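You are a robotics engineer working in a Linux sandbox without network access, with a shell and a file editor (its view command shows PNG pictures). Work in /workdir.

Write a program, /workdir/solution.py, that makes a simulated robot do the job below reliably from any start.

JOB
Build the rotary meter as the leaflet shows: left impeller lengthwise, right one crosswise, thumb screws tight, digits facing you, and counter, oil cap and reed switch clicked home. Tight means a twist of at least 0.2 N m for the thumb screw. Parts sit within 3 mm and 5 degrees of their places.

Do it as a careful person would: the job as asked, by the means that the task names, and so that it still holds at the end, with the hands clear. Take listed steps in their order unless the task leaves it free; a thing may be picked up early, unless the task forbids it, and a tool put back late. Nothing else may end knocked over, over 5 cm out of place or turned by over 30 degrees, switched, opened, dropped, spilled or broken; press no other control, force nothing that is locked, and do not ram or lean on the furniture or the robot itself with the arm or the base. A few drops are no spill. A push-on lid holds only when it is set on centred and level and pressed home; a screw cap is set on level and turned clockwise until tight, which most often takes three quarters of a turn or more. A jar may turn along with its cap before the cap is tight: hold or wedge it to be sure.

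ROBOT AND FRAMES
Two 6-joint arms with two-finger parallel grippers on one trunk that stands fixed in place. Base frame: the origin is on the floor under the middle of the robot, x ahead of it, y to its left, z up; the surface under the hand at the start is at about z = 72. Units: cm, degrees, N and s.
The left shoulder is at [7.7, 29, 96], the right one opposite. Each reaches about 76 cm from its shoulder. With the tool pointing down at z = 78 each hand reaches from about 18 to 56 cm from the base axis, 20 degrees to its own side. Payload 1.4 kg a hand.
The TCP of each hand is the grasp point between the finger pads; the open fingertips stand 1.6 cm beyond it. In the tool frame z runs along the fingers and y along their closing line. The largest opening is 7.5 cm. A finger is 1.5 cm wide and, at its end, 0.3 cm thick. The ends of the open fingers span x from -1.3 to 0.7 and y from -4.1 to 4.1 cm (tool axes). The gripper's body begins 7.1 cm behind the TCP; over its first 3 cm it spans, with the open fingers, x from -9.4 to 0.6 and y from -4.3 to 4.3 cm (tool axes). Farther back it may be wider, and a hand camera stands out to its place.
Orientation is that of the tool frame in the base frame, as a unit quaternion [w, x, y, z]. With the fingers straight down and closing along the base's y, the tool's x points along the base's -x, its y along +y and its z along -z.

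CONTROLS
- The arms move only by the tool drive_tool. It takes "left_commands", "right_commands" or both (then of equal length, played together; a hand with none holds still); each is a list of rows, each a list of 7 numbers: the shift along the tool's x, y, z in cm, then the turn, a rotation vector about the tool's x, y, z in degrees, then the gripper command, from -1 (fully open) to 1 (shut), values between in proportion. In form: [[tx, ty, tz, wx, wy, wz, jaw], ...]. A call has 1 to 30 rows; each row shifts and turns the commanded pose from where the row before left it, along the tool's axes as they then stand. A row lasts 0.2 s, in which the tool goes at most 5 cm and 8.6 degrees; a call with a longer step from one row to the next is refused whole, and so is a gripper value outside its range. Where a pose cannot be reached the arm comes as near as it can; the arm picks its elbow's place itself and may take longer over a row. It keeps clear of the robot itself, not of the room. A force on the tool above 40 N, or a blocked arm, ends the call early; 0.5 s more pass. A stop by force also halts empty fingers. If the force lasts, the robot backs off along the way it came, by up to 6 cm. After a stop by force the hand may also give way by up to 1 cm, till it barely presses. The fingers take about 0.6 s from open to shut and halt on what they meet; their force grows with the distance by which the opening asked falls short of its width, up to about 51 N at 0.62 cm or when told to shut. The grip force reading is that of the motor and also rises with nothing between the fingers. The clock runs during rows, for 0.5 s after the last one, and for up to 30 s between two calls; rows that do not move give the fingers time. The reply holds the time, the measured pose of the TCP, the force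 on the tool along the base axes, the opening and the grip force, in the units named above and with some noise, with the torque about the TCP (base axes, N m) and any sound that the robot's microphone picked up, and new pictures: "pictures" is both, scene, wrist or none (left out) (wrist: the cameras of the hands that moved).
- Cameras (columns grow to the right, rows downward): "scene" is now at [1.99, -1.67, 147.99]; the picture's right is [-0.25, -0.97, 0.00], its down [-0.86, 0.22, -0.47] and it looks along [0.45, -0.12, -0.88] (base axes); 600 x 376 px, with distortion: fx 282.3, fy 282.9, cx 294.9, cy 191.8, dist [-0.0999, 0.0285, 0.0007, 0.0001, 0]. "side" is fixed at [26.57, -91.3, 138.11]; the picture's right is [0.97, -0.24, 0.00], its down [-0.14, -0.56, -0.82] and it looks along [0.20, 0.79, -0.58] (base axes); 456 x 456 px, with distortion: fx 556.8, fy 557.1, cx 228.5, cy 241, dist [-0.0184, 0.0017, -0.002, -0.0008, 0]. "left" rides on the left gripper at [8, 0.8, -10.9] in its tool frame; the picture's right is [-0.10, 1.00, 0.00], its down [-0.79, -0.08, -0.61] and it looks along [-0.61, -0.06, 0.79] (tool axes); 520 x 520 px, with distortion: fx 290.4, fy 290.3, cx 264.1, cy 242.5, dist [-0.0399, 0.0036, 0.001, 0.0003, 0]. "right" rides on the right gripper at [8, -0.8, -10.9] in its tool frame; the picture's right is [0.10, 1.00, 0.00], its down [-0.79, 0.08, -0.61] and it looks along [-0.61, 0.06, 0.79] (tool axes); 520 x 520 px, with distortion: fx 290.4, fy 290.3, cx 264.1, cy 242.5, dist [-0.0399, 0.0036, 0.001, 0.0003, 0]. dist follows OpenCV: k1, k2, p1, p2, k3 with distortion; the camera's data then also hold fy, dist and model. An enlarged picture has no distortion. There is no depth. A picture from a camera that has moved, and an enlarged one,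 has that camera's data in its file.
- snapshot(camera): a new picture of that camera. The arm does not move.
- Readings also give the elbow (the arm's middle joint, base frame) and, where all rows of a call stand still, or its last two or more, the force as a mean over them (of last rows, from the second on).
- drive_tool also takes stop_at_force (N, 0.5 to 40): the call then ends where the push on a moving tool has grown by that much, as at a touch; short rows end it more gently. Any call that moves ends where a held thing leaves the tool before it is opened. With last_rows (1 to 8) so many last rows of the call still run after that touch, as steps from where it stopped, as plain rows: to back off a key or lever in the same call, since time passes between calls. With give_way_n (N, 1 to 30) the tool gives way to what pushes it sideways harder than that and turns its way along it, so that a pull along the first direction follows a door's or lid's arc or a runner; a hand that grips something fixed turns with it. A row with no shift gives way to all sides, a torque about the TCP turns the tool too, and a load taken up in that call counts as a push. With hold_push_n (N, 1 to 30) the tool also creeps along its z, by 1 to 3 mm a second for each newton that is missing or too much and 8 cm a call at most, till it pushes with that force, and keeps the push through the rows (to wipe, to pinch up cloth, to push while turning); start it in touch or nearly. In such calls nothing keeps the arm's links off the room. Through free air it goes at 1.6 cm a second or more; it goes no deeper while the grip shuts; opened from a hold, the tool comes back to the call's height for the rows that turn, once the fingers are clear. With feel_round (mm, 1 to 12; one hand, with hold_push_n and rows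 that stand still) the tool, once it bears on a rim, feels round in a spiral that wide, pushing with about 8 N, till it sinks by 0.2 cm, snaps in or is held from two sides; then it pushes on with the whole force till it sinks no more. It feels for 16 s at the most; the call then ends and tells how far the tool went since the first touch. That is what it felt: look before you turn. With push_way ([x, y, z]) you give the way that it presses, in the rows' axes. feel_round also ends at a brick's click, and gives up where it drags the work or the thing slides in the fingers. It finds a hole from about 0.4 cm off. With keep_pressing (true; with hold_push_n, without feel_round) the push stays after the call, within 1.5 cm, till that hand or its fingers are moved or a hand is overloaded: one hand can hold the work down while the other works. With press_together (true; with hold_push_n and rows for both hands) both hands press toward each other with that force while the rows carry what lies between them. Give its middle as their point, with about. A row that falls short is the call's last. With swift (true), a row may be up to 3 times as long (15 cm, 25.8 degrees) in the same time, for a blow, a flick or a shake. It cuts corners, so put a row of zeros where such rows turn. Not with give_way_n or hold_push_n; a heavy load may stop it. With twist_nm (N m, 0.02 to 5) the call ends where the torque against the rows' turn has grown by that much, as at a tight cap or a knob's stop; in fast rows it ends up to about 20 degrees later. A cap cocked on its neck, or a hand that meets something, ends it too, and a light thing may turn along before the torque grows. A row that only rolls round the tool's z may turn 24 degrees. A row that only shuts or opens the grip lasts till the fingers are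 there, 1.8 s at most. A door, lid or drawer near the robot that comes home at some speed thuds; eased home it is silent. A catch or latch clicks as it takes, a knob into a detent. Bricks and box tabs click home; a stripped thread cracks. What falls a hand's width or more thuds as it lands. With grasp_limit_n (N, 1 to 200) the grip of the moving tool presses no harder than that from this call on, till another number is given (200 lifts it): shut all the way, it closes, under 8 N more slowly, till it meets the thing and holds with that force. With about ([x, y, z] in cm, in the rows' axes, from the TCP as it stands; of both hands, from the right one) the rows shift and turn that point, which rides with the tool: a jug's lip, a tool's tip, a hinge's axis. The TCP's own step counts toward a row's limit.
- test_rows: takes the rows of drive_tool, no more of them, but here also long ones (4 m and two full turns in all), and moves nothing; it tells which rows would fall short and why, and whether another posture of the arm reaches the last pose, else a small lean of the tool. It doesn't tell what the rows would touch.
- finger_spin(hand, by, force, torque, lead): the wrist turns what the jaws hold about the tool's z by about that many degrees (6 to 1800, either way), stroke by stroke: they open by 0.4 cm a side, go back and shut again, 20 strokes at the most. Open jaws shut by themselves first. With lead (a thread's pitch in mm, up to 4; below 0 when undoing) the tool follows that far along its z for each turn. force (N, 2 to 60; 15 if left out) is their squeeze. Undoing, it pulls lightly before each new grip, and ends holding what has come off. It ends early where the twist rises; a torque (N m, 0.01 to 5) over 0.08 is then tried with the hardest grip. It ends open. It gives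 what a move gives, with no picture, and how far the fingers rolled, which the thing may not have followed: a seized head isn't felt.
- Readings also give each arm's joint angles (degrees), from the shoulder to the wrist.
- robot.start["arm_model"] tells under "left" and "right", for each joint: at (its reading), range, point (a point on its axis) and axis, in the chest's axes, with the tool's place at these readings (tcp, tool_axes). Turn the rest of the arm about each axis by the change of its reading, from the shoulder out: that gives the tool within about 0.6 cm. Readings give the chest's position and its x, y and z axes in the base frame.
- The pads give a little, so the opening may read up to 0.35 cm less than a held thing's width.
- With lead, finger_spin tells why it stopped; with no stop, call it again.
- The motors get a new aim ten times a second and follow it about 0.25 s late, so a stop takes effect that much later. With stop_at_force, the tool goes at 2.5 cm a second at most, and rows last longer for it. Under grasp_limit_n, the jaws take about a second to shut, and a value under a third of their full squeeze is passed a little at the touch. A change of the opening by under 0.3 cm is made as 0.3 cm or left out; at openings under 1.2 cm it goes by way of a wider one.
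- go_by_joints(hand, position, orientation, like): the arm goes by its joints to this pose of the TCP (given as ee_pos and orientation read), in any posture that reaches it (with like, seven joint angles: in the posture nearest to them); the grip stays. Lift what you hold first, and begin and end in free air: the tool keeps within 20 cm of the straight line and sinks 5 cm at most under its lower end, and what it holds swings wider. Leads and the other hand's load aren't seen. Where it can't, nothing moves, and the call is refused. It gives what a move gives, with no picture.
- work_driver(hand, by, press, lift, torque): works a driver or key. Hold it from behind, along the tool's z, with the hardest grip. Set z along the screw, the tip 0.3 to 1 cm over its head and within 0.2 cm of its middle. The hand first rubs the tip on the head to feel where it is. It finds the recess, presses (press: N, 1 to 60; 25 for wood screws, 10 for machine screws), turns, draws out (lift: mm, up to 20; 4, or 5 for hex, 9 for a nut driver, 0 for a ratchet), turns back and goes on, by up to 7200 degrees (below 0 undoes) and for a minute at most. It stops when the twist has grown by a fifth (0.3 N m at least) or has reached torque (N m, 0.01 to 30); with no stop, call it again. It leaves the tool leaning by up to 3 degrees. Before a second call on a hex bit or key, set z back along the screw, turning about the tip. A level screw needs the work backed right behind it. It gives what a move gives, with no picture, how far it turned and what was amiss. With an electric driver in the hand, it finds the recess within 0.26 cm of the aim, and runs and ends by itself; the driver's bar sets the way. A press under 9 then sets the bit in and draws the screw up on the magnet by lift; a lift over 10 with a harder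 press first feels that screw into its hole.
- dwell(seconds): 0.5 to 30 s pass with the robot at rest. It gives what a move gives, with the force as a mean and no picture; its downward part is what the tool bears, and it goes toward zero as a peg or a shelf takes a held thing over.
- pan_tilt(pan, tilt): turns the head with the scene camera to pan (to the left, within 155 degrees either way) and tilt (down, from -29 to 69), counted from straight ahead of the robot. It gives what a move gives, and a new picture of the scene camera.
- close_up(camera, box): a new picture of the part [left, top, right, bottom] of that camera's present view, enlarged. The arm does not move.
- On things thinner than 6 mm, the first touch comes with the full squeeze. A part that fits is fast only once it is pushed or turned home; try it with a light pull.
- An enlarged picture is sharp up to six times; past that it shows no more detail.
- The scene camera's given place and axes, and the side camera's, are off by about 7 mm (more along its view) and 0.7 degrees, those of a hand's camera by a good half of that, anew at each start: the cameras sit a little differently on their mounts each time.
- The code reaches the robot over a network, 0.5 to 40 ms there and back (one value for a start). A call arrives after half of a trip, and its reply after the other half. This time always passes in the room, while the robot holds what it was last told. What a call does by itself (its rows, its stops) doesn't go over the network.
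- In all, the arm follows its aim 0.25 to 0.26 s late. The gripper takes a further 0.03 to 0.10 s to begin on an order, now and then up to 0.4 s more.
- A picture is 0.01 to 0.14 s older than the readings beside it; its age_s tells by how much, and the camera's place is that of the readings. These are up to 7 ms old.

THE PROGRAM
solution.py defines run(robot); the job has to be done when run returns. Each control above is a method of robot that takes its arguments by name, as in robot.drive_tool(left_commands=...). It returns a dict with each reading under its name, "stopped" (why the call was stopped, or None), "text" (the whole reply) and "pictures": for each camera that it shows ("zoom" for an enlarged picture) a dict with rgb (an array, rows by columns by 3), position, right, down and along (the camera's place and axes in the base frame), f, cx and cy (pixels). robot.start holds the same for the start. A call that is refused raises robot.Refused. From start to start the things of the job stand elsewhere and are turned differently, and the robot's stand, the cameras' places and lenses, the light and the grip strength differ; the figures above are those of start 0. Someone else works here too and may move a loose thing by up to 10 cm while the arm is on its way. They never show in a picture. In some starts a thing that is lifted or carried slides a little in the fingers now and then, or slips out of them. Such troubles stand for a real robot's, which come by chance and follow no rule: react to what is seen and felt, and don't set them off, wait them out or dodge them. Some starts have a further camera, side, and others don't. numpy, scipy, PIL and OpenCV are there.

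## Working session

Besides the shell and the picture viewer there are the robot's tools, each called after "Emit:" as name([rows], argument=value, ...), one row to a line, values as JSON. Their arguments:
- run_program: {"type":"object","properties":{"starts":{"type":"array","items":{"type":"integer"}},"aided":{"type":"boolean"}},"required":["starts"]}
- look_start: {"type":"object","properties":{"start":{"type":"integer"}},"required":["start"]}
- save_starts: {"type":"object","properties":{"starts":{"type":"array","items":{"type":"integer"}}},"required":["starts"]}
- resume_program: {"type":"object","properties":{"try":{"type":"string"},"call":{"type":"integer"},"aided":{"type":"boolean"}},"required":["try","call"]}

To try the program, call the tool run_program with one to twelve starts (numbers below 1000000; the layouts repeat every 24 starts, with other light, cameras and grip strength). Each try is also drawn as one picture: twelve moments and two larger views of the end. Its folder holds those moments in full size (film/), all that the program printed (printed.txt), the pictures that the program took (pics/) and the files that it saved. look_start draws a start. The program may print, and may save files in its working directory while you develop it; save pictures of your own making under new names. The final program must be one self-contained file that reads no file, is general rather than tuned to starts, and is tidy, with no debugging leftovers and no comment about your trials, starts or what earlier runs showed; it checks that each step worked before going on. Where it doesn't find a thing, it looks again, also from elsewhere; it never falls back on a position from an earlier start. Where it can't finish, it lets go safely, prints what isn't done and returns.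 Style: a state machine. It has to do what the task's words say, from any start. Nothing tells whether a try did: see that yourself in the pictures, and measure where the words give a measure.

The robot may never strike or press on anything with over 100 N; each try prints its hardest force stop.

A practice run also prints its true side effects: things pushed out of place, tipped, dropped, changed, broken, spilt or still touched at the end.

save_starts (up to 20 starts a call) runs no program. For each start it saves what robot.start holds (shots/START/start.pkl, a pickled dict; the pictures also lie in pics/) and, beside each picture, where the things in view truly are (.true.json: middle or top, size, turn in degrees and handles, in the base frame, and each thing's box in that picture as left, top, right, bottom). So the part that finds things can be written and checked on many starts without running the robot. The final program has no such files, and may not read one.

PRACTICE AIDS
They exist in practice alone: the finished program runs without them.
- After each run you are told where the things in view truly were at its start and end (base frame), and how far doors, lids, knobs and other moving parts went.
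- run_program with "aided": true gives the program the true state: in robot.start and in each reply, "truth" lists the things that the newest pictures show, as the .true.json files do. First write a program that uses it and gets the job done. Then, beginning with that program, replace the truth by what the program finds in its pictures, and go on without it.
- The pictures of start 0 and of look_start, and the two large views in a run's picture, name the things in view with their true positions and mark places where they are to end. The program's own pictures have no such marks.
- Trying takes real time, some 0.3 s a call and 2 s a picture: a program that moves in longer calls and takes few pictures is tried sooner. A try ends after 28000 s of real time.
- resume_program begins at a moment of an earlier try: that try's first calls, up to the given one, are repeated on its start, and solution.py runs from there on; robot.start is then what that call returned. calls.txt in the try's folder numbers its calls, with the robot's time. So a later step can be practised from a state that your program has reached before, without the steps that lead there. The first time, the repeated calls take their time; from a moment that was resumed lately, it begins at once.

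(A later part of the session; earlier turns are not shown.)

```bash
cd /workdir && cat src/e_picture.py src/f_belief.py
```

```text
# ---------------------------------------------------------------------------
# Pictures, and fitting the edges of a shape to them
# ---------------------------------------------------------------------------

def stated_camera(data):
    axes = np.array([data["right"], data["down"], data["along"]]).T
    return pose(data["position"], Rotation.from_matrix(axes).as_matrix())


def stitched(tiles):
    """One large picture out of enlarged parts of the same view."""
    f = tiles[0]["f"]
    boxes = np.array([(np.array([[0, 0], np.subtract(tile["rgb"].shape[1::-1], 1)])
                       - [tile["cx"], tile["cy"]]) * f / tile["f"] for tile in tiles])
    origin = boxes[:, 0].min(0)
    size = (boxes[:, 1].max(0) - origin).astype(int)
    rgb = np.zeros((size[1], size[0], 3), np.uint8)
    for tile, box in zip(tiles, boxes):
        warp = np.c_[np.eye(2) * f / tile["f"], box[0] - origin]
        cv2.warpAffine(np.ascontiguousarray(tile["rgb"]), warp, tuple(size), rgb,
                       borderMode=cv2.BORDER_TRANSPARENT)
    return dict(tiles[0], rgb=rgb, cx=-origin[0], cy=-origin[1])


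class Picture:
    """An enlarged, and so undistorted, picture. Points are given in the camera's frame."""

    DIRECTIONS = 12

    def __init__(self, data):
        self.rgb = np.asarray(data["rgb"], np.float32)
        self.f = data["f"]
        self.centre = np.array([data["cx"], data["cy"]])
        self.size = np.array(self.rgb.shape[1::-1])
        self.stated = stated_camera(data)
        self.tone = np.log(self.rgb + 30)
        self._smooth, self._maps = {}, {}

    def project(self, points):
        return self.centre + self.f * points[..., :2] / np.maximum(points[..., 2:], 0.1)

    def rays(self, pixels):
        return unit(np.concatenate([(pixels - self.centre) / self.f, np.ones_like(pixels[..., :1])], -1))

    def holds(self, pixels, border=2):
        return ((pixels >= border) & (pixels <= self.size - 1 - border)).all(-1)

    def outline(self, frame, points, directions):
        """Pixels of edge points of a shape at a frame, and the edges' normals in the picture."""
        pixels = self.project(apply(frame, points))
        tangent = unit(self.project(apply(frame, points + 0.01 * directions)) - pixels)
        return pixels, tangent[..., ::-1] * [1, -1]

    def smooth(self, grain):
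        if grain not in self._smooth:
            self._smooth[grain] = cv2.GaussianBlur(self.tone, (0, 0), 0.7 * grain)
        return self._smooth[grain]

    @staticmethod
    def _contrast(change):
        """The size of a change of tone, in which a change of colour counts extra."""
        light = change.mean(-1)
        return np.sqrt(light ** 2 + 3 * ((change - light[..., None]) ** 2).mean(-1))

    def edge_maps(self, grain):
        """For each direction of the normal, how much every grain-th pixel looks like such an edge."""
        if grain not in self._maps:
            tone = self.smooth(grain)[::grain, ::grain]
            across, down = (cv2.Sobel(tone, cv2.CV_32F, *order, scale=1 / 8) for order in ((1, 0), (0, 1)))
            angles = np.arange(self.DIRECTIONS, dtype=np.float32) * np.float32(np.pi / self.DIRECTIONS)
            maps = np.array([self._contrast(np.cos(a) * across + np.sin(a) * down) for a in angles])
            peak = maps.max(0) + 1e-6
            nearby = cv2.dilate(peak, np.ones((3, 3), np.uint8))
            self._maps[grain] = (maps / peak) ** 6 * peak / (nearby + 0.025)
        return self._maps[grain]

    def direction_bins(self, normals):
        angles = np.arctan2(normals[..., 1], normals[..., 0])
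        return np.round(angles * self.DIRECTIONS / np.pi).astype(int) % self.DIRECTIONS

    def best_shifts(self, pixels, normals, reach, grain, count):
        """The shifts of an outline, within reach pixels, that put it best onto edges."""
        span = int(reach / grain) + 1
        maps = np.pad(self.edge_maps(grain), ((0, 0), (span, span + 1), (span, span + 1)), constant_values=0.15)
        total = np.zeros((2 * span + 1, 2 * span + 1), np.float32)
        for (u, v), k in zip(np.round(pixels / grain).astype(int), self.direction_bins(normals)):
            total += maps[k, v:v + 2 * span + 1, u:u + 2 * span + 1]
        rows, columns = np.nonzero((total == cv2.dilate(total, np.ones((5, 5), np.uint8)))
                                   & (total > 0.7 * total.max()))
        order = np.argsort(-total[rows, columns])[:count]
        return (np.c_[columns, rows][order] - span) * float(grain)

    def nearest_edges(self, pixels, normals, spread):
        """Along each normal, the way in pixels to the likeliest edge, and how clear it is (0 to 1)."""
        grain = 1 if spread < 4 else 2 if spread < 10 else 4
        steps = np.arange(-int(2.5 * spread / grain) - 3, int(2.5 * spread / grain) + 4) * grain
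        tone = 0
        for aside in (-1.5, 0, 1.5):
            base = pixels + aside * grain * normals[:, ::-1] * [1, -1]
            grid = (base[:, None] + steps[:, None] * normals[:, None]).astype(np.float32)
            tone = tone + cv2.remap(self.smooth(grain), grid, None, cv2.INTER_LINEAR,
                                    borderMode=cv2.BORDER_REPLICATE) / 3
        slope = self._contrast(tone[:, 2:] - tone[:, :-2]) / 2
        before, middle, after = slope[:, :-2], slope[:, 1:-1], slope[:, 2:]
        places = steps[2:-2] + grain * np.clip(
            0.5 * (after - before) / np.maximum(2 * middle - before - after, 1e-6), -0.5, 0.5)
        clear = np.where((middle >= before) & (middle > after), middle ** 2 / (middle ** 2 + 0.015 ** 2), 0)
        best = (clear * middle ** 0.3 * np.exp(-0.5 * (places / spread) ** 2)).argmax(1)
        rows = np.arange(len(pixels))
        return places[rows, best], clear[rows, best]

    def sensitivity(self, frame, points, normals):
        """Pixels along each normal per nudge of the shape in its own frame."""
        seen = apply(frame, points)
        pull = np.c_[normals, -(normals * seen[:, :2]).sum(1) / seen[:, 2]] * self.f / seen[:, 2:]
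        pull = pull @ frame[:3, :3]
        return np.c_[pull, np.cross(points, pull)]


class Fit:
    """The pose of a shape in a camera's frame, from an expected pose and its covariance.

    screens lists the (shape, frame) pairs that may hide it. match is the share of its visible
    edges that the picture bears out, and information what the picture tells about the pose.
    """

    FEWEST_POINTS = 14

    def __init__(self, picture, shape, expected, covariance, screens=(), spins=(0,)):
        self.picture, self.shape, self.expected, self.screens = picture, shape, expected, screens
        self.stiffness = np.linalg.inv(covariance + 1e-8 * np.eye(6))
        self.frame, self.match, self.count, self.information = expected, 0.0, 0, np.zeros((6, 6))
        self.merit = -np.inf
        self.scale = picture.f / max(length(apply(expected, shape.corners.mean(0))), 1)
        for spin in spins:
            for frame, spread in self._first_guesses(expected @ turn("z", spin), covariance):
                self._refine(frame, spread)

    @property
    def surprise(self):
        """How many standard deviations the pose lies from the expected one."""
        return self._surprise(self.frame)

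    def _surprise(self, frame):
        step = step_of(inverse(self.expected) @ frame)
        return np.sqrt(step @ self.stiffness @ step)

    def _edges(self, frame):
        points, directions = self.shape.visible_edges(inverse(frame)[:3, 3])
        seen = apply(frame, points)
        shown = self.picture.holds(self.picture.project(seen))
        seen -= 0.2 * unit(seen)
        for shape, place in self.screens:
            local = inverse(place)
            shown[shown] = ~shape.hides(local[:3, 3], apply(local, seen[shown]), 0.04)
        return points[shown], directions[shown]

    def _first_guesses(self, frame, covariance):
        """Poses to refine, found by sliding the outline over the picture, with their doubt in pixels."""
        picture = self.picture
        points, directions = self._edges(frame)
        if len(points) < self.FEWEST_POINTS:
            return
        self.count = max(self.count, len(points))
        pixels, normals = picture.outline(frame, points, directions)
        slide = np.array([picture.sensitivity(frame, points, np.tile(axis, (len(points), 1))).mean(0)
                          for axis in np.eye(2)])
        sliding = slide @ covariance @ slide.T + 0.01 * np.eye(2)
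        gain = covariance @ slide.T @ np.linalg.inv(sliding)
        rows = picture.sensitivity(frame, points, normals)
        bending = np.sqrt(np.einsum("ni,ij,nj->n", rows, covariance - gain @ slide @ covariance, rows).mean())
        reach = min(3.5 * np.sqrt(np.linalg.eigvalsh(sliding)[-1]) + 3, 260)
        grain = int(np.clip(min(0.7 * bending, np.ptp(pixels, axis=0).max() / 30), 1 + (reach > 80), 8))
        for move in picture.best_shifts(pixels, normals, reach, grain, 4):
            yield frame @ nudge(gain @ move), np.clip(bending, 1.5 * grain, 3 * grain)

    def _refine(self, frame, spread):
        picture = self.picture
        finest = max(0.8, 0.012 * self.scale)
        for k, blur in enumerate(np.r_[np.geomspace(max(spread, finest), finest, 8), finest, finest]):
            if k % 3 == 0:
                points, directions = self._edges(frame)
                if len(points) < self.FEWEST_POINTS:
                    return
            pixels, normals = picture.outline(frame, points, directions)
            misses, clear = picture.nearest_edges(pixels, normals, 1.3 * blur)
            rows = picture.sensitivity(frame, points, normals)
            strayed = step_of(inverse(self.expected) @ frame)
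            step = np.zeros(6)
            for _ in range(3):
                weights = clear / (1 + ((misses - rows @ step) / blur) ** 2) ** 2 / blur ** 2
                information = rows.T @ (weights[:, None] * rows)
                step = np.linalg.solve(information + self.stiffness,
                                       rows.T @ (weights * misses) - self.stiffness @ strayed)
            frame = frame @ nudge(step)
        support = (clear * np.exp(-0.5 * ((misses - rows @ step) / finest) ** 2)).sum()
        match = support / max(len(points), 0.7 * self.count)
        merit = match - 0.004 * self._surprise(frame) ** 2
        if merit > self.merit:
            self.frame, self.match, self.merit = frame, match, merit
            self.information = information * min(1, 100 / len(points))


# ---------------------------------------------------------------------------
# What is believed about arms, cameras and things: one Kalman filter over a tree of frames
# ---------------------------------------------------------------------------

def adjoint(frame):
    """Carries a small shift and turn from a frame's own axes to the outer ones."""
    result = np.zeros((6, 6))
    result[:3, :3] = result[3:, 3:] = frame[:3, :3]
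    result[:3, 3:] = np.cross(frame[:3, 3], frame[:3, :3].T).T
    return result


def doubt(shifts, degrees, axes=np.eye(3)):
    """A covariance from standard deviations of shift and turn along the rows of axes."""
    rows = np.kron(np.eye(2), axes) * np.r_[np.broadcast_to(shifts, 3), np.broadcast_to(degrees, 3) * DEG][:, None]
    return rows.T @ rows


class Belief:
    def __init__(self):
        self.covariance = np.zeros((0, 0))
        self.corrections = []

    def add(self, covariance, correct):
        """Takes in six more unknowns; correct is called with each change of them."""
        size = len(self.covariance)
        self.covariance = block_diag(self.covariance, covariance)
        self.corrections.append(correct)
        return slice(size, size + 6)

    def reset(self, slot, covariance, kept=0.0):
        self.covariance[slot] *= kept
        self.covariance[:, slot] *= kept
        self.covariance[slot, slot] += (1 - kept ** 2) * covariance

    def learn(self, rows, prior, step, information):
        """Updates by a fit that began with the covariance prior and moved by step."""
        spread = self.covariance @ rows.T
        change = spread @ np.linalg.solve(prior, step)
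        self.covariance -= spread @ np.linalg.solve(np.eye(6) + information @ prior, information) @ spread.T
        self.covariance = (self.covariance + self.covariance.T) / 2
        for correct, part in zip(self.corrections, change.reshape(-1, 6)):
            correct(part)


class Node:
    """An uncertain frame that rides on a parent: another node, an arm, or with None the robot's base."""

    def __init__(self, belief, frame, covariance, parent=None):
        self.belief, self.frame, self.parent = belief, frame, parent
        self.slot = belief.add(covariance, self._correct)

    def _correct(self, step):
        self.frame = self.frame @ nudge(step)

    @property
    def pose(self):
        return self.parent.pose @ self.frame if self.parent else self.frame

    def jacobian(self):
        rows = self.parent.jacobian() if self.parent else np.zeros((6, len(self.belief.covariance)))
        rows[:, self.slot] += adjoint(self.pose)
        return rows

    def jacobian_from(self, other):
        """How this frame, as seen from another, moves along its own axes with each unknown."""
        return adjoint(inverse(self.pose)) @ (self.jacobian() - (other.jacobian() if other else 0))

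    def put(self, frame, covariance, parent=None):
        self.frame, self.parent = frame, parent
        self.belief.reset(self.slot, covariance)

    def loosen(self, covariance):
        self.belief.covariance[self.slot, self.slot] += covariance

    def hand_to(self, parent):
        """Changes the parent, and keeps the pose and all that is known about it."""
        change = np.eye(len(self.belief.covariance))
        change[self.slot] = self.jacobian_from(parent)
        self.belief.covariance = change @ self.belief.covariance @ change.T
        self.frame, self.parent = (inverse(parent.pose) @ self.pose if parent else self.pose), parent


class Thing(Node):
    def __init__(self, belief, kind):
        super().__init__(belief, np.eye(4), doubt(1, 1))
        self.kind, self.shape = kind, kind.shape
        self.found = self.built = False

    @property
    def middle(self):
        return apply(self.pose, (self.shape.corners.min(0) + self.shape.corners.max(0)) / 2)


class Camera(Node):
    SHARPEST = 6.0

    def __init__(self, robot, name, belief, frame, covariance, parent):
        super().__init__(belief, frame, covariance, parent)
        data = robot.start["pictures"][name]
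        self.robot, self.name = robot, name
        self.size = np.array(data["rgb"].shape[1::-1], float)
        self.lens = np.array([[data["f"], 0, data["cx"]], [0, data.get("fy", data["f"]), data["cy"]], [0, 0, 1]])
        self.distortion = np.array(data.get("dist", np.zeros(5)), float)

    def pixels(self, points):
        """Where points of the base frame lie in the camera's full view."""
        seen = apply(inverse(self.pose), points)
        seen[:, 2] = np.maximum(seen[:, 2], length(seen[:, :2]) / 1.6)
        return cv2.projectPoints(seen, np.zeros(3), np.zeros(3), self.lens, self.distortion)[0][:, 0]

    def enlarged(self, middle, zoom):
        half = self.size / 2 / np.clip(zoom, 1.02, self.SHARPEST)
        middle = np.clip(middle, half + 0.5, self.size - 1.5 - half)
        box = np.r_[middle - half, middle + half].tolist()
        return self.robot.close_up(camera=self.name, box=box)["pictures"]["zoom"]

    def picture_of(self, points, margin):
        """An enlarged picture that just holds some points, with a margin in cm."""
        pixels = np.clip(self.pixels(points), 0, self.size)
        border = margin * self.lens[0, 0] / length(points.mean(0) - self.pose[:3, 3])
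        zoom = (self.size / (np.ptp(pixels, axis=0) + 2 * border)).min()
        return Picture(self.enlarged((pixels.min(0) + pixels.max(0)) / 2, zoom))
```

```bash
cd /workdir && cat src/g_arm.py src/h_plan.py
```

```text
# ---------------------------------------------------------------------------
# Driving an arm whose soft joints trail their aims by a band of friction
# ---------------------------------------------------------------------------

def eased(count):
    """Shares of a way, from just after 0 to 1, with a soft start and end."""
    return (1 - np.cos(np.linspace(0, np.pi, int(count) + 2)[1:])) / 2


def between(start, end, shares):
    gap = gap_between(start, end)
    return np.array([pose(start[:3, 3] + share * gap[:3], nudge(share * gap)[:3, :3] @ start[:3, :3])
                     for share in shares])


class Arm:
    """q holds the joints as the motors read them; joints and pose are where they are believed to be.

    Swing and elbow break loose with a jerk, so fine moves are left to the shoulder and the wrist.
    """

    SHOULDER, FINE, FINE_WITH_ROLL = [1], [1, 3, 4], [1, 3, 4, 5]
    HALF_BAND = np.array([0.42, 1.8, 1.1, 1.0, 1.05, 0.8]) * DEG
    SAG = np.array([0.0, -0.3, -0.2, -0.1, 0.0, 0.0]) * DEG
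    FLEX = 0.07
    BACKLASH = np.array([0.06, 0, 0, 0, 0.06, 0.05]) * DEG
    STIFFNESS = np.array([8000, 8000, 8000, 1000, 1000, 1000])       # N cm per radian
    PLAY = np.diag((np.array([0.1, 0.12, 0.15, 0.2, 0.15, 0.2]) * DEG) ** 2)
    ROW_SHIFT, ROW_TURN, MOST_ROWS = 4.9, 8.4 * DEG, 30

    def __init__(self, robot, side, belief):
        self.robot, self.side, self.belief = robot, side, belief
        self.linkage = Linkage(robot.start, side)
        self.reply = robot.start
        self.q = self.aim = self._read_joints()
        self.lag = np.array([self.SAG - self.HALF_BAND, self.SAG + self.HALF_BAND])
        self.forward = np.zeros(6, int)
        self.jaw = -1.0
        self.held = None
        self.offsets, self.play = np.zeros(6), np.zeros(6)
        self.offset_slot = belief.add(np.eye(6) * (1.6 * DEG) ** 2, self.offsets.__iadd__)
        self.play_slot = belief.add(self.PLAY, self.play.__iadd__)
        mount = inverse(self.linkage.tool(self.q)) @ stated_camera(robot.start["pictures"][side])
        self.camera = Camera(robot, side, belief, mount, doubt((0.35, 0.35, 0.45), 0.4), self)
        self.fingers = Thing(belief, Kind("fingers", fingers_shape(WIDEST)))
        self.fingers.put(np.eye(4), doubt(0.01, 0.05), self)

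    def reading(self, name):
        return self.reply[f"{self.side}_{name}"]

    def _read_joints(self):
        """The joint readings, refined by the finer reading of the tool's position."""
        q = self.linkage.from_reading(self.reading("joint angles"))
        rows = self.linkage.jacobian(q)[:3]
        miss = self.reading("ee_pos") - self.linkage.tool(q)[:3, 3]
        return q + rows.T @ np.linalg.solve(rows @ rows.T + 400 * np.eye(3), miss)

    @property
    def width(self):
        return self.reading("width")

    @property
    def joints(self):
        slack = self.FLEX * (self.aim - self.q - self.SAG) + self.BACKLASH * (2 * self.forward - 1)
        return self.q + self.offsets + self.play - slack

    @property
    def pose(self):
        return self.linkage.tool(self.joints)

    def jacobian(self):
        rows = np.zeros((6, len(self.belief.covariance)))
        rows[:, self.offset_slot] = rows[:, self.play_slot] = self.linkage.jacobian(
            self.joints, inverse(self.pose)[:3, 3])
        return rows

    def _note(self, reply):
        self.reply, before = reply, self.q
        self.q = self._read_joints()
        kept = np.exp(-np.sqrt(max(abs(self.q - before).max() - 0.1 * DEG, 0) / (40 * DEG)))
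        self.belief.reset(self.play_slot, self.PLAY, kept)
        self.play *= kept

    def send(self, aims, **options):
        """Commands a row of joint aims. Tells whether all of them were played."""
        places = [self.linkage.tool(self.aim)]
        for goal in self.linkage.tool(aims):
            gap = gap_between(places[-1], goal)
            parts = 1 + int(max(length(gap[:3]) / self.ROW_SHIFT, length(gap[3:]) / self.ROW_TURN))
            places.extend(between(places[-1], goal, np.arange(1, parts + 1) / parts))
        steps = [step_of(inverse(a) @ b) for a, b in zip(places, places[1:])]
        rows = [np.r_[step[:3], step[3:] / DEG, self.jaw].tolist() for step in steps]
        self.aim = aims[-1]
        for first in range(0, len(rows), self.MOST_ROWS):
            commands = {f"{self.side}_commands": rows[first:first + self.MOST_ROWS]}
            self._note(self.robot.drive_tool(**commands, **options))
            if self.reply["stopped"]:
                self.aim = self.q
                return False
        return True

    def anchor(self):
        """In free air: makes sure of the commanded pose, which a stopped call leaves unknown."""
        self.aim = np.clip(self.q, self.linkage.LOW, self.linkage.HIGH)
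        tool = self.linkage.tool(self.aim)
        quaternion = np.roll(Rotation.from_matrix(tool[:3, :3]).as_quat(), 1)
        self._note(self.robot.go_by_joints(hand=self.side, position=tool[:3, 3].tolist(),
                                           orientation=quaternion.tolist()))

    def follow(self, path, rest=2, free=True, **options):
        """Takes the joints along a path, each led by its lag.

        In free air the lags are learned anew and then taken off, so that no joint creeps on.
        """
        start, reached, aim, aims = self.q, self.joints, self.aim, []
        joints, asked = np.arange(6), np.zeros(6, bool)
        for goal in path:
            moves = abs(goal - reached) > 0.06 * DEG
            self.forward = np.where(moves, goal > reached, self.forward)
            lead = self.lag[self.forward, joints] + self.BACKLASH * (2 * self.forward - 1)
            aim = np.where(moves, goal - self.offsets - self.play + lead, aim)
            reached, asked = np.where(moves, goal, reached), asked | moves
            aims.append(aim)
        meant = np.where(asked, aim - self.lag[self.forward, joints], start)
        done = self.send(aims + [aim] * rest + [meant + self.SAG] * free, **options)
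        if done and free and rest:
            self.lag[self.forward, joints] += np.where(abs(meant - start) < 8 * DEG, 0.75, 0.2) * asked * (meant - self.q)
            self.lag = np.clip(self.lag - self.SAG, [[-1.9], [0.3]] * self.HALF_BAND,
                               [[-0.3], [1.9]] * self.HALF_BAND) + self.SAG
        return done

    def solve(self, goal, point, used, start=None):
        """Joints that bring a point of the tool to its place at a goal, moving only the used ones."""
        q = np.array(self.joints if start is None else start)
        weights = np.array([1, 1, 1, 0, 0, 10 * (5 in used)])
        for _ in range(4):
            miss = gap_between(self.linkage.tool(q) @ pose(point), goal @ pose(point))
            q[used] += np.linalg.lstsq(weights[:, None] * self.linkage.jacobian(q, point)[:, used], weights * miss)[0]
        return q

    def glide(self, goal, speed, **options):
        """Goes straight to a pose, at a mean speed in cm/s."""
        gap = gap_between(self.pose, goal)
        seconds = max(length(gap[:3]), 12 * length(gap[3:])) / speed
        return self.follow(self.linkage.joints(between(self.pose, goal, eased(seconds / 0.2))), **options)

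    def ease(self, *goals, **options):
        """Makes a short move through some joint positions."""
        stops = [self.joints, *goals]
        return self.follow([a + share * (b - a) for a, b in zip(stops, stops[1:])
                            for share in eased(1 + abs(b - a).max() / (0.9 * DEG))], **options)

    def press(self, force, point, shake=0.0):
        """Pushes down with a point of the tool, with so many newtons; shake pushes round sideways too."""
        angles = np.linspace(0, 4 * np.pi, 16)
        shares = np.r_[0.2, 0.4, 0.6, 0.8, np.ones(len(angles) * bool(shake) + 3)]
        forces = -force * np.outer(shares, UP)
        if shake:
            forces[4:-3, :2] = shake * np.c_[np.cos(angles), np.sin(angles)]
        strain = forces @ self.linkage.jacobian(self.joints, point)[:3] / self.STIFFNESS
        return self.send(self.q + self.SAG + strain + self.HALF_BAND * np.tanh(strain / (0.5 * self.HALF_BAND)))

    def relax(self, rows=2, **options):
        return self.send(np.linspace(self.aim, self.q + self.SAG, rows + 1)[1:], **options)

    def open_to(self, width):
        """Sets the opening that the next rows will ask for."""
        self.jaw = float(1 - 2 * np.clip(width / WIDEST, 0, 1))


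# ---------------------------------------------------------------------------
# Planning: which hand takes a part how, and by what way it goes
# ---------------------------------------------------------------------------

DOWN = pose(rotation=np.diag([-1.0, 1.0, -1.0]))
YAWS = np.arange(0, 360, 10)
PITCHES = np.arange(-135, 136, 7.5)
ROOM = 0.6      # between an open finger and the part


class Grasps:
    """All ways to hold a kind of part: one row for each grip, height and pitch, one column for each yaw."""

    def __init__(self, kind):
        frames, self.widths, costs = [], [], []
        for width, heights, directions in kind.grips:
            for (rank, height), pitch in itertools.product(enumerate(heights), PITCHES):
                row = shift(z=height) @ turn("z", YAWS * DEG) @ turn("y", -pitch * DEG) @ DOWN @ pose(-PINCH)
                skin = apply(inverse(row), kind.shape.skin[::3])
                fingers, rest = hand_distance(skin, width)
                fits = (np.where(abs(skin[..., 1]) > width / 2 + 0.1, fingers, 1).min(1) > 0.3) & (rest.min(1) > 0.8)
                fits &= np.isin(YAWS, directions or YAWS)
                frames.append(row)
                self.widths.append(width)
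                costs.append(np.where(fits, 0.25 * rank + ((pitch - 8) / 35) ** 2, np.inf))
        self.frames, self.widths, self.costs = np.array(frames), np.array(self.widths), np.array(costs)
        self.period = len(YAWS) // kind.folds if kind.folds else 1


@functools.cache
def grasps_of(kind):
    return Grasps(kind)


def opening_for(width):
    return min(width + 2 * ROOM, WIDEST)


class Clutter:
    """What stands on the table, as points of its skin."""

    CELL, CORNER, CELLS = 0.5, np.array([-40.0, -100.0]), (300, 400)

    def __init__(self, points):
        self.points = points
        self.heights = np.full(self.CELLS, TABLE, np.float32)
        np.maximum.at(self.heights, self._cells(points), points[:, 2])
        self.heights = cv2.dilate(self.heights, cv2.getStructuringElement(cv2.MORPH_ELLIPSE, (11, 11)))

    def _cells(self, points):
        cells = np.clip((points[..., :2] - self.CORNER) / self.CELL, 0, np.subtract(self.CELLS, 1)).astype(int)
        return cells[..., 0], cells[..., 1]

    def height_near(self, points):
        return self.heights[self._cells(points)]

    def clearances(self, tools, opening):
        """For each tool pose, the room round the fingers and round the rest of the hand."""
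        away = self.points - tools[:, :3, 3].mean(0)
        near = self.points[length(away[:, :2]) < 17]
        tips, rest = (apply(tools, corners)[..., 2].min(1) - TABLE for corners in hand_corners(opening))
        for rise in (0.0, 2.5):
            distances = hand_distance(apply(inverse(tools), near - rise * UP).astype(np.float32), opening)
            tips, rest = (np.minimum(room, gaps.min(1, initial=9)) for room, gaps in zip((tips, rest), distances))
            near = near[near[:, 2] > tools[:, 2, 3].min()]
        return tips, rest

    def grasp_costs(self, arm, kind, frame, rise, wanted=True):
        """The cost of each grasp of a part at a frame, to which it goes straight down from rise above."""
        grasps = grasps_of(kind)
        tools = frame @ grasps.frames
        margin = np.minimum(*(arm.linkage.margin(arm.linkage.joints(shift(z=z) @ tools)) for z in (0, rise)))
        costs = np.where((margin > 0) & (tools[..., 2, 2] < -0.2) & wanted,
                         grasps.costs / 2 + 1.5 * np.exp(-abs(margin) / (10 * DEG)), np.inf)
        for row in np.flatnonzero(np.isfinite(costs).any(1)):
            open_ = np.isfinite(costs[row])
            tips, rest = self.clearances(tools[row, open_], opening_for(grasps.widths[row]))
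            costs[row, open_] += np.where((tips > 0.08) & (rest > 0.7),
                                          3 * np.exp(-abs(tips) / 0.1) + 4 * np.exp(-abs(rest) / 0.7), np.inf)
        return costs

    def route(self, arm, goal, clearance=2.0):
        """Joints from where the arm is to the goal's, raised over whatever lies between."""
        linkage = arm.linkage
        tools = linkage.tool(np.linspace(arm.joints, goal, 60))
        points = np.vstack([*hand_corners(arm.width), *hand_corners(WIDEST * (1 - arm.jaw) / 2)])
        if arm.held:
            points = np.vstack([points, apply(arm.held.frame, arm.held.shape.skin[::5])])
        swept = apply(tools, points)
        level = tools[:, 2, 3] + np.maximum((self.height_near(swept) + clearance - swept[..., 2]).max(1), 0)
        level = maximum_filter1d(level, 15)
        raised = tools.copy()
        raised[:, 2, 3] = np.minimum(np.maximum.accumulate(level), np.maximum.accumulate(level[::-1])[::-1])
        return timed(linkage, linkage.joints(np.array([tools[0], *raised, tools[-1]])), 14 if arm.held else 19)


def timed(linkage, path, speed):
    """Rows along a path of joints, with a soft start and end; speed is in cm/s."""
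    tools = linkage.tool(path)
    gaps = np.array([gap_between(a, b) for a, b in zip(tools, tools[1:])])
    run = np.r_[0, np.cumsum(np.maximum(length(gaps[:, :3]), 25 * length(gaps[:, 3:])))]
    steps = np.convolve(np.ones(1 + int(run[-1] / (0.2 * speed))), (1, 3, 3, 2, 0.7))
    marks = np.cumsum(steps) / steps.sum() * run[-1]
    return np.array([np.interp(marks, run, angles) for angles in path.T]).T
```

```bash
cd /workdir && cat exp/cell0.py exp/e6.py exp/simple.py devlog.py build.py sh.py; cat dev.py
```

```text
import pickle
OUT=open('out.txt','w',buffering=1);FITS=open('fits.pkl','wb')
np.set_printoptions(precision=2,suppress=True,linewidth=220)
def say(*a): print(*a,file=OUT)
class Head:
    def __init__(s,belief,stated): s.belief=belief;s.pose=stated
    def jacobian(s): return np.zeros((6,len(s.belief.covariance)))
    def note_camera(s,st): s.pose=st
def tpose(t): return pose([*t['centre'][:2],t['foot_top_z'][0]])@turn('z',t['yaw']*DEG)
KINDS=[IMPELLER,IMPELLER,DOWEL,DOWEL,PLATE,BEARING,BEARING,GEAR,GEAR,MAGNET,COVER,SCREW,SCREW,COUNTER,CAP,REED]
class Cell:
    def __init__(s,robot):
        s.robot=robot;s.belief=b=Belief();s.arms=[Arm(robot,h,b) for h in('left','right')]
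        s.head=Head(b,stated_camera(robot.start['pictures']['scene']));s.scene=Camera(robot,'scene',b,np.eye(4),doubt((.5,.5,.9),.5),s.head)
        s.body=Thing(b,BODY);s.rack=Thing(b,RACK);s.parts=[Thing(b,k) for k in KINDS]
    def things(s): return [t for t in(s.body,s.rack,*s.parts) if t.found]
    def clutter(s,*skip): return Clutter(np.vstack([apply(t.pose,t.shape.skin) for t in s.things() if t not in skip and not isinstance(t.parent,Arm)]))
    def parkq(s,a): return np.array([-60*a.linkage.mirror,-15,110,70,0,0])*DEG
    def park(s,a): a.follow(s.clutter().route(a,s.parkq(a)),rest=0,free=False)
    def travel(s,a,T): return a.follow(s.clutter().route(a,a.linkage.joints(T) if T.ndim==2 else T),rest=2)
    def match(s,cam,pic,t,least=.4):
        rows=t.jacobian_from(cam);view=inverse(cam.pose);exp=view@t.pose
        sight=apply(inverse(t.pose),t.middle)-inverse(exp)[:3,3]
        floor=doubt(.012,.15);floor[:3,:3]+=np.outer(sight,sight)*.004**2
        prior=rows@s.belief.covariance@rows.T+floor
        scr=[o for o in s.things()+[a.fingers for a in s.arms] if o is not t and length(np.cross(o.middle-t.middle,unit(t.middle-cam.pose[:3,3])))<(length(np.ptp(o.shape.corners,axis=0))+length(np.ptp(t.shape.corners,axis=0)))/2]
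        f=Fit(pic,t.shape,exp,prior,[(o.shape,view@o.pose) for o in scr],t.kind.spins)
        ok=f.match>least and f.surprise<7;st=step_of(inverse(exp)@f.frame)
        g=gap_between(t.pose,cam.pose@f.frame)/[1,1,1,DEG,DEG,DEG]
        say('   #%d %s %s m%.2f n%d s%.1f'%(s.robot.n,cam.name,t.kind.name,f.match,f.count,f.surprise),g,'' if ok else 'REJ')
        pickle.dump(dict(n=s.robot.n,cam=cam.name,name=t.kind.name,exp=exp,frame=f.frame,prior=prior,match=f.match,scr=[(o.kind.name,view@o.pose,o.parent.width if o.kind.name=='fingers' else 0) for o in scr],w=t.parent.width if isinstance(t.parent,Arm) else None),FITS);FITS.flush()
        if ok: s.belief.learn(rows,prior,st,f.information)
        return ok
    def look(s,cam,things,margin=1.,also=()):
        for a in s.arms: a.fingers.shape=fingers_shape(a.width)
        P=np.vstack([apply(t.pose,t.shape.corners[t.shape.corners[:,2]>-3]) for t in things])
        pic=cam.picture_of(P,margin)
        return [s.match(cam,pic,t) for t in(*things,*also)]
    def truth(s,t):
        c=[x for x in s.robot.last.get('truth',[]) if x['name']==t.kind.name]
        if not c: return say('   truth none')
        x=min(c,key=lambda x:length(x['centre']-t.middle));say('   TRUTH',t.kind.name,'in body',apply(inverse(s.B),x['centre']),'foot %.1f yaw %d tilt %d'%(x['foot_top_z'][0]-72,x['yaw'],x['tilt']),'belief',apply(inverse(s.body.pose),t.middle),'yaw %.1f'%(yaw_of(s.B@inverse(s.body.pose)@t.pose)/DEG))
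    def begin(s):
        r=s.robot
        for a in s.arms: a.follow(timed(a.linkage,np.linspace(a.joints,s.parkq(a),20),20));a.anchor()
        s.B=B=body_from_truth(r.start['truth']);d=B[:3,3]-s.head.pose[:3,3]
        R=r.pan_tilt(pan=float(np.arctan2(d[1],d[0])/DEG),tilt=float(min(68,np.arctan2(-d[2],length(d[:2]))/DEG)));s.head.pose=stated_camera(R['pictures']['scene'])
        s.body.put(B,doubt((1,1,.02),(.05,.05,1)));s.rack.put(np.eye(4),doubt((.1,.1,.02),.1),s.body);s.body.found=s.rack.found=True
        for x in R['truth']:
            t=[t for t in s.parts if t.kind.name==x['name'] and not t.found]
            if t and x['tilt']<10: t[0].put(tpose(x),doubt((.5,.5,.03),(2,2,5) if t[0].kind in(SCREW,DOWEL) else (.3,.3,5)));t[0].found=True
        s.look(s.scene,[s.body],2)
        for a in s.arms:
            a.open_to(4)
            for k,(yaw,pitch) in enumerate(((-40,20),(40,10))):
                d=s.body.middle-a.linkage.base;az=np.arctan2(d[1],d[0]);rr=min(length(d[:2])-5,46)
                s.travel(a,tp([*(a.linkage.base[:2]+rr*unit(d[:2])),88],az/DEG+yaw,pitch))
                s.look(a.camera,[a.fingers],.3);s.look(a.camera,[s.body],3)
            s.park(a)
    def plan(s,t,seat,entry):
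        c=s.clutter(t);G=grasps_of(t.kind);best=(np.inf,)
        for a in s.arms:
            up=(abs(G.frames[...,2,2]+1)<.35)
            A=c.grasp_costs(a,t.kind,t.pose,1.5,up);Bc=c.grasp_costs(a,t.kind,seat,entry+.5,up&np.isfinite(A).any(1)[:,None])
            A,Bc=(x.reshape(len(x),-1,G.period) for x in(A,Bc));tot=A.min(1)+Bc.min(1);i,j=np.unravel_index(tot.argmin(),tot.shape)
            if tot[i,j]<best[0]:
                y0,y1=(x[i,:,j].argmin()*G.period+j for x in(A,Bc));best=(tot[i,j],a,G.frames[i,y0],G.widths[i],turn('z',(YAWS[y1]-YAWS[y0])*DEG))
        if np.isfinite(best[0]): say('PLAN',t.kind.name,'cost %.2f'%best[0],best[1].side,'pitch %.0f'%(180-tilt_of(best[2])/DEG),'h',apply(best[2],PINCH),best[1].linkage.joints(t.pose@best[2])/DEG,best[1].linkage.joints(seat@best[4]@best[2])/DEG)
        return best
    def st(s,a,tag,goal=None,point=PINCH):
        r=a.reply;say(' %s #%d t%.0f'%(tag,s.robot.n,r['t']),'' if goal is None else gap_between(a.pose@pose(point),goal@pose(point))/[1,1,1,DEG,DEG,DEG],'F',r.get(a.side+'_mean force',a.reading('ft_force')),'w',a.width,r['stopped'] or '',[l for l in r['text'].split('\n') if not l.startswith(('left','right','t:','chest','head'))] or '')
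    def above(s,a,goal,point,rise): return a.solve(shift(z=rise)@goal,point,a.FINE,a.linkage.joints(goal))
    def square(s,a,goal,point,rise,used,tol=1.0):
        for i in range(3):
            e=gap_between(a.linkage.tool(a.solve(goal,point,used)),goal)/DEG
            if length(e[3:5])<tol and (5 in used or abs(e[5])<4): break
            say('   square',e[3:]);a.ease(s.above(a,goal,point,rise))
    def trim(s,a,goal,point,used,tol):
        for i in range(6):
            q=a.solve(goal,point,used);T=a.linkage.tool(a.solve(goal,point,a.SHOULDER));e=gap_between(T@pose(point),goal@pose(point))
            say('   arc',e/[1,1,1,DEG,DEG,DEG])
            if length(e[:3])<tol and(5 not in used or abs(e[5])<.6*DEG) or i==5: return i
            q[1]=a.joints[1];a.follow([q])
    def onarc(s,a,goal,point,used,rise):
        q=a.solve(goal,point,used);q[1]+=rise/a.linkage.jacobian(q,point)[2,1];return q
    def pick(s,a,t,G,w):
        for o in s.arms:
            if o is not a and abs(o.joints-s.parkq(o)).max()>.2: s.park(o)
        goal=lambda z=0:shift(z=z)@t.pose@G;used=a.FINE_WITH_ROLL if t.kind.grips[0][2] else a.FINE
        top=apply(t.pose,t.shape.corners)[:,2].max()-apply(goal(),hand_corners(w)[0])[:,2].min()
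        a.open_to(min(7.5,w+2.5));s.travel(a,s.above(a,goal(),PINCH,top+2.2));s.st(a,'view',goal(top+2.2))
        s.look(a.camera,[t],1.5)
        a.open_to(opening_for(w));s.square(a,goal(),PINCH,top+1.5,used,1.5)
        a.ease(a.solve(goal(top+.5),PINCH,used));s.st(a,'near',goal(top+.5))
        s.look(a.camera,[t],.8,[a.fingers])
        a.ease(s.onarc(a,goal(),PINCH,used,.4));s.st(a,'down',goal());s.look(a.camera,[t],.6);s.trim(a,goal(),PINCH,used,.1)
        for i in range(3):
            if gap_between(a.pose,goal())[2]>-.1: break
            a.ease(a.solve(goal(),PINCH,a.SHOULDER));s.st(a,'dip',goal())
        a.open_to(0);a.relax(1,grasp_limit_n=200);s.st(a,'shut',goal())
        t.hand_to(a);a.held=t;t.loosen(doubt((.05,.15,.03),(2,1.5,3),t.frame[:3,:3]))
        a.ease(a.solve(shift(z=2.5)@a.pose,t.frame[:3,3],a.FINE));s.st(a,'lift')
        s.look(a.camera,[t],.6,[a.fingers]);s.truth(t);say('   in hand',step_of(t.frame@G)/[1,1,1,DEG,DEG,DEG])
    def place(s,a,t,seat,entry,refs,push):
        goal=lambda z:shift(z=z)@seat()@inverse(t.frame);used=a.FINE_WITH_ROLL if t.kind.folds else a.FINE
        P=lambda:apply(t.frame,(0,0,.8*(t.kind is IMPELLER)));H=lambda:apply(inverse(seat()),t.pose[:3,3])[2]
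        up=2.2+.8*(t.kind is IMPELLER)
        s.travel(a,s.above(a,goal(entry),P(),up));s.st(a,'hover',goal(entry+up),P());t.loosen(doubt(.05,.5));s.look(a.camera,refs,1.,[t])
        s.square(a,goal(entry),P(),up-.5,used)
        for attempt in range(4):
            a.ease(s.onarc(a,goal(entry),P(),used,.55));s.st(a,'low',goal(entry+.55),P())
            s.look(a.camera,[t],.5)
            for i in range(3):
                s.look(a.camera,refs,.5)
                if not s.trim(a,goal(entry),P(),used,.07 if i==0 else .09): break
            s.truth(t)
            a.ease(a.solve(goal(entry),P(),a.SHOULDER),a.solve(goal(entry-.8),P(),a.FINE),free=False);s.st(a,'DIP',goal(entry),P())
            if H()<entry-.3: break
            s.look(a.camera,refs,.5,[t]);s.truth(t);s.st(a,'BLOCKED',goal(entry),P())
        if entry>1.7: a.glide(goal(-.3),1.6,free=False)
        else: a.ease(a.solve(goal(-.3),P(),a.FINE),free=False)
        s.st(a,'in',goal(0),P());s.truth(t)
        if H()>.2: a.press(5,P(),2);s.st(a,'shake',goal(0),P());s.truth(t)
        for f in push:
            a.press(f,P());s.st(a,'press %d'%f,goal(0),P());s.truth(t)
        a.relax();s.st(a,'relax',goal(0),P())
    def release(s,a,t,w,refs):
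        t.hand_to(s.body);a.held=None;t.built=True
        a.open_to(max(1.7,w+.9));a.relax(1);s.st(a,'open');t.loosen(doubt(.1,1.5))
        top=apply(t.pose,t.shape.corners)[:,2].max()-apply(a.pose,hand_corners(w)[0])[:,2].min()
        a.ease(a.solve(shift(z=top+1)@a.pose,PINCH,a.FINE));s.look(a.camera,refs+[t],.5);s.truth(t)
def run(robot):
    robot=Log(robot);c=Cell(robot);c.begin()
    steps=[(IMPELLER,shift(-1.6,0,.9),4.2,[5]),(IMPELLER,shift(1.6,0,.9)@turn('z',90*DEG),4.2,[5]),(DOWEL,shift(-4.6,1.8,4.7),1.2,[10,20]),(DOWEL,shift(4.6,1.8,4.7),1.2,[10,20]),(PLATE,shift(0,0,5.9),4.5,[10]),
      (BEARING,shift(-1.6,0,6.6),3.8,[10,20]),(BEARING,shift(1.6,0,6.6),3.8,[15]),(GEAR,shift(-1.6,0,7.7),2.7,[10]),(GEAR,shift(1.6,0,7.7),2.7,[10]),(MAGNET,shift(-1.6,0,9.1),1.3,[10])]
    for kind,S,entry,push in steps:
        P=[(c.plan(t,c.body.pose@S,entry),t) for t in c.parts if t.kind is kind and t.found and not t.built]
        if not P: continue
        p,t=min(P,key=lambda p:p[0][0])
        if len(p)==1: say('NOPLAN',kind.name);break
        _,a,G,w,spin=p;refs=[c.body]+[o for o in c.parts if o.built and o.kind is PLATE]
        c.pick(a,t,G,w);c.place(a,t,lambda:c.body.pose@S@spin,entry,refs,push);c.release(a,t,w,refs)
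    c.park(a)
DOWN=pose(rotation=np.diag([-1.,1,-1]))
def tp(p,yaw=0,pitch=0,side=0): return pose(p)@turn('z',yaw*DEG)@turn('y',-pitch*DEG)@turn('x',side*DEG)@DOWN
def read_tool(r,h):
    q=r[h+'_orientation'];return pose(r[h+'_ee_pos'],Rotation.from_quat([*q[1:],q[0]]).as_matrix())
class SArm:
    def __init__(s,robot,h):
        s.robot=robot;s.h=h;s.k=Linkage(robot.start,h);s.T=read_tool(robot.start,h);s.q=s.k.joints(s.T);s.jaw=-1
    def play(s,Q,**kw):
        rows=[]
        for q in Q:
            T=s.k.tool(q);d=step_of(inverse(s.T)@T);rows.append([*map(float,d[:3]),*map(float,d[3:]/DEG),s.jaw]);s.T=T;s.q=q
        for i in range(0,len(rows),30): r=s.robot.drive_tool(**{s.h+'_commands':rows[i:i+30]},**(kw if i+30>=len(rows) else {}))
        s.r=r;return r
    def goq(s,q,wait=3,**kw):
        n=1
        while True:
            Q=np.linspace(s.q,q,n+1);T=s.k.tool(Q);D=np.array([step_of(inverse(a)@b) for a,b in zip(T,T[1:])])
            if length(D[:,:3]).max()<4.8 and length(D[:,3:]).max()<8.3*DEG:break
            n+=1
        return s.play(list(Q[1:])+[q]*wait,**kw)
    def go(s,T,**kw):
        q=s.k.joints(T)
        assert s.k.margin(q)>0,q/DEG
        return s.goq(q,**kw)
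def px(p,P):
    d=np.array(P)-p['position']
    return p['cx']+p['f']*d@p['right']/(d@p['along']),p['cy']+p['f']*d@p['down']/(d@p['along'])
def campose(p): return pose(p['position'],Rotation.from_matrix(np.array([p['right'],p['down'],p['along']]).T).as_matrix())
def body_from_truth(tr):
    P=[t for t in tr if t['name']=='dowel pin'];y=P[0]['yaw']*DEG;R=turn('z',y)
    t=min(P,key=lambda t:np.array(t['centre'])@R[:3,0])
    return pose([*t['centre'][:2],72])@R@shift(26.5,5.0)
import pickle,time
class Log:
    def __init__(s,robot):
        s._r=robot;s.start=robot.start;s.Refused=robot.Refused;s._f=open('log.pkl','wb');s.n=0;s._dump('start',{},robot.start,0)
    def _dump(s,name,kw,r,dt):
        r=dict(r);r['pictures']={k:{a:b for a,b in v.items() if a!='rgb'} for k,v in (r.get('pictures') or {}).items()}
        pickle.dump((s.n,name,kw,r,dt),s._f);s._f.flush()
    def __getattr__(s,name):
        f=getattr(s._r,name)
        def g(**kw):
            t=time.time();s.n+=1;r=f(**kw);s._dump(name,kw,r,time.time()-t);s.last=r;return r
        return g
def load(d):
    f=open(d+'/log.pkl','rb');L=[]
    while True:
        try:L.append(pickle.load(f))
        except EOFError:return L
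import sys,glob
parts=sorted(glob.glob('/workdir/src/*.py'))
s=''.join(open(f).read() for f in parts)
for f in sys.argv[1:]: s+='\n'+open(f).read()
open('/workdir/solution.py','w').write(s.rstrip()+'\n')
open('/workdir/lib.py','w').write(''.join(open(f).read() for f in parts)+'\n'+open('/workdir/exp/simple.py').read())
compile(s,'solution.py','exec')
from dev import *
a=sys.argv;show(glob.glob('runs/'+a[1].replace('_','_start'))[0],[int(x) for x in a[3:]],5 if int(a[2])<370 else 4,int(a[2]))
import sys;sys.path.insert(0,'/workdir')
from lib import *
import json,glob,pickle,time
from devlog import load
from mont import mont
np.set_printoptions(precision=2,suppress=True,linewidth=200)
def pic(path):
    d=json.load(open(path[:-4]+'.json'));d['rgb']=cv2.imread(path)[...,::-1]
    if 'dist' in d:
        K=np.array([[d['f'],0,d['cx']],[0,d['fy'],d['cy']],[0,0,1]]);K2=K.copy();K2[1,1]=d['f']
        d['rgb']=cv2.undistort(d['rgb'],K,np.array(d['dist']),None,K2)
    p=Picture(d);p.path=path;return p
def zooms(d):
    L=[l for l in load(d) if l[1]=='close_up'];F=sorted(glob.glob(d+'/pics/*zoom.png'),key=lambda f:int(f.split('/')[-1].split('_')[0]))
    return list(zip(L,F))
def draw(p,items,up=1,im=None,screens=False):
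    if im is None: im=cv2.resize(p.rgb[...,::-1].astype(np.uint8),None,fx=up,fy=up,interpolation=cv2.INTER_CUBIC)
    for k,(sh,T) in enumerate(items):
        P,D=sh.visible_edges(inverse(T)[:3,3])
        if screens:
            for s2,T2 in items:
                if T2 is not T and len(P): P=P[~s2.hides(inverse(T2)[:3,3],apply(inverse(T2)@T,P),0.0)]
        for u,v in (p.project(apply(T,P))+.5)*up-.5:
            if abs(u)+abs(v)<1e4: cv2.circle(im,(int(u*16),int(v*16)),14,[(255,0,255),(0,255,0),(0,0,255),(255,255,0)][k%4],-1,cv2.LINE_AA,4)
    return im
def rectify(p,T,z,x0,x1,y0,y1,s=60):
    X,Y=np.meshgrid(np.arange(x0,x1,1/s),np.arange(y1,y0,-1/s))
    g=p.project(apply(T,np.stack([X,Y,X*0+z],-1).reshape(-1,3))).reshape(*X.shape,2).astype(np.float32)
    im=cv2.remap(p.rgb[...,::-1].astype(np.uint8),g,None,cv2.INTER_CUBIC)
    for x in range(int(np.ceil(x0)),int(x1)+1):
        for y in range(int(np.ceil(y0)),int(y1)+1):
            c=(int(round((x-x0)*s)),int(round((y1-y)*s)));cv2.drawMarker(im,c,(0,0,255) if x%5==0 and y%5==0 else (255,120,0),cv2.MARKER_CROSS,11 if x==0 and y==0 else 4)
    return im
def cov(*s): s=np.array(s,float);s[3:]*=DEG;return np.diag(s**2)
def fit_geometry(make,params,free,views,iters=6,spreads=(4,3,2,1.5,1.2,1.2),prior=None,fix_pose=False):
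    """views: list of [picture, frame, screens]; numeric shape derivatives via nearest edge points"""
    from scipy.spatial import cKDTree
    for it in range(iters):
        sh=make(**params);alts=[make(**{**params,k:params[k]+0.01}) for k in free];n=len(free)
        H=np.eye(n)*4;g=np.zeros(n);store=[];sp=spreads[min(it,len(spreads)-1)];res=[]
        for v in views:
            p,T=v[:2];eye=inverse(T)[:3,3];P,D=sh.visible_edges(eye);ok=p.holds(p.project(apply(T,P)))
            for s2,T2 in v[2]: ok&=~s2.hides(inverse(T2)[:3,3],apply(inverse(T2)@T,P),0.1)
            P,D=P[ok],D[ok];px_,nr=p.outline(T,P,D);m,c=p.nearest_edges(px_,nr,sp*1.3);J=p.sensitivity(T,P,nr);G=np.zeros((len(P),n))
            for k,a in enumerate(alts):
                if len(a.edges)==len(sh.edges): A=a.edges[cKDTree(sh.edges[:,0]).query(P)[1],0]
                else:
                    A,DA=a.facing_edges(eye);i=cKDTree(np.c_[A,DA*.3]).query(np.c_[P,D*.3])[1];t=unit(D+DA[i]);A=A[i]-t*((A[i]-P)*t).sum(1)[:,None]
                G[:,k]=(np.clip((A-P)/0.01,-2,2)*J[:,:3]).sum(1)
            w=c/(1+(m/sp)**2)**2;Hp=J.T@(w[:,None]*J)+np.eye(6)*1e-1;gp=J.T@(w*m)
            if len(v)>3: Hp=Hp+v[4];gp=gp-v[4]@step_of(inverse(v[3])@T)
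            if fix_pose: Hp=Hp+1e12*np.eye(6)
            X=G.T@(w[:,None]*J);Hi=np.linalg.inv(Hp)
            H+=G.T@(w[:,None]*G)-X@Hi@X.T;g+=G.T@(w*m)-X@Hi@gp;store.append((Hi,gp,X));res.append((c*np.exp(-.5*m**2)).mean())
        d=np.linalg.solve(H,g)
        for k,x in zip(free,d):params[k]+=x
        for v,(Hi,gp,X) in zip(views,store): v[1]=v[1]@nudge(Hi@(gp-X.T@d))
    sd=np.sqrt(np.diag(np.linalg.inv(H)))
    print('match %.2f'%np.mean(res),', '.join('%s=%.3f'%(k,params[k])+('?' if s>0.02 else '') for k,s in zip(free,sd)))
    return params
def raw(path):
    d=json.load(open(path[:-4]+'.json'));d['rgb']=cv2.imread(path)[...,::-1];return d
def survey(s):
    d=sorted(glob.glob(f'runs/009_start{s}')+glob.glob(f'runs/XXX_start{s}'))[0]
    Z=zooms(d);p=Picture(stitched([raw(f) for l,f in Z[1:7]]));tr={}
    for l in load(d):
        for t in l[3].get('truth',[]): tr.setdefault((t['name'],round(t['centre'][0]),round(t['centre'][1])),t)
    p.truth=list(tr.values());p.B=body_from_truth(p.truth);p.Z=Z;p.dir=d
    return p
def moves(d,h):
    L=load(d);st=L[0][3];k=Linkage(st,h);T=read_tool(st,h);q0=k.joints(T);a0=q0;out=[]
    for n,name,kw,r,dt in L[1:]:
        if name=='go_by_joints' and kw['hand']==h: T=pose(kw['position'],Rotation.from_quat(np.roll(kw['orientation'],-1)).as_matrix());A=[k.joints(T)]
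        elif name!='drive_tool' or h+'_commands' not in kw: continue
        else:
            A=[]
            for row in kw[h+'_commands']: T=T@nudge(np.array(row[:6])*[1,1,1,DEG,DEG,DEG]);A.append(k.joints(T))
        q=k.joints(read_tool(r,h));out.append(dict(n=n,A=np.array(A)/DEG,a0=a0/DEG,q0=q0/DEG,q=q/DEG,kw=kw,r=r,name=name,k=k));q0=q;a0=A[-1]
    return out
def fits(d):
    f=open(d+'/fits.pkl','rb');L=[]
    while True:
        try:L.append(pickle.load(f))
        except EOFError:return L
KIND={k.name:k for k in list(globals().values()) if isinstance(k,Kind)}
@functools.cache
def zoomfiles(d): return {l[0]:f for l,f in zooms(d)}
def screens_of(f): return [(fingers_shape(w) if n=='fingers' else KIND[n].shape,T) for n,T,w in f['scr']]
def views(ds,name,least=.3,cam=None):
    return [[pic(zoomfiles(d)[f['n']]),f['frame'],screens_of(f)] for d in ds for f in fits(d) if f['name']==name and f['match']>least]
def overlay(p,shape,T,scr,im=None,col=(255,0,255)):
    if im is None: im=np.ascontiguousarray(p.rgb[...,::-1].astype(np.uint8))
    P,D=shape.visible_edges(inverse(T)[:3,3])
    for s2,T2 in scr:
        if len(P):P=P[~s2.hides(inverse(T2)[:3,3],apply(inverse(T2)@T,P),0.04)]
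    for u,v in p.project(apply(T,P)):
        if abs(u)+abs(v)<1e4: cv2.circle(im,(int(u*16),int(v*16)),12,col,-1,cv2.LINE_AA,4)
    return im
def show(d,ns,cols=4,size=None):
    F=fits(d);ims=[]
    for n in ns:
        p=pic(zoomfiles(d)[n]);im=np.ascontiguousarray(p.rgb[...,::-1].astype(np.uint8))
        for k,f in enumerate([f for f in F if f['n']==n]): overlay(p,fingers_shape(f['w']) if f['name']=='fingers' else KIND[f['name']].shape,f['frame'],screens_of(f),im,[(255,0,255),(0,255,0),(0,0,255),(255,255,0)][k%4])
        if im.shape[0]==im.shape[1]: im=np.ascontiguousarray(im[::-1,::-1])
        cv2.putText(im,str(n),(5,22),0,.7,(0,0,255),2);ims.append(im)
    mont(ims,'/tmp/m.png',min(cols,len(ims)),size)
```

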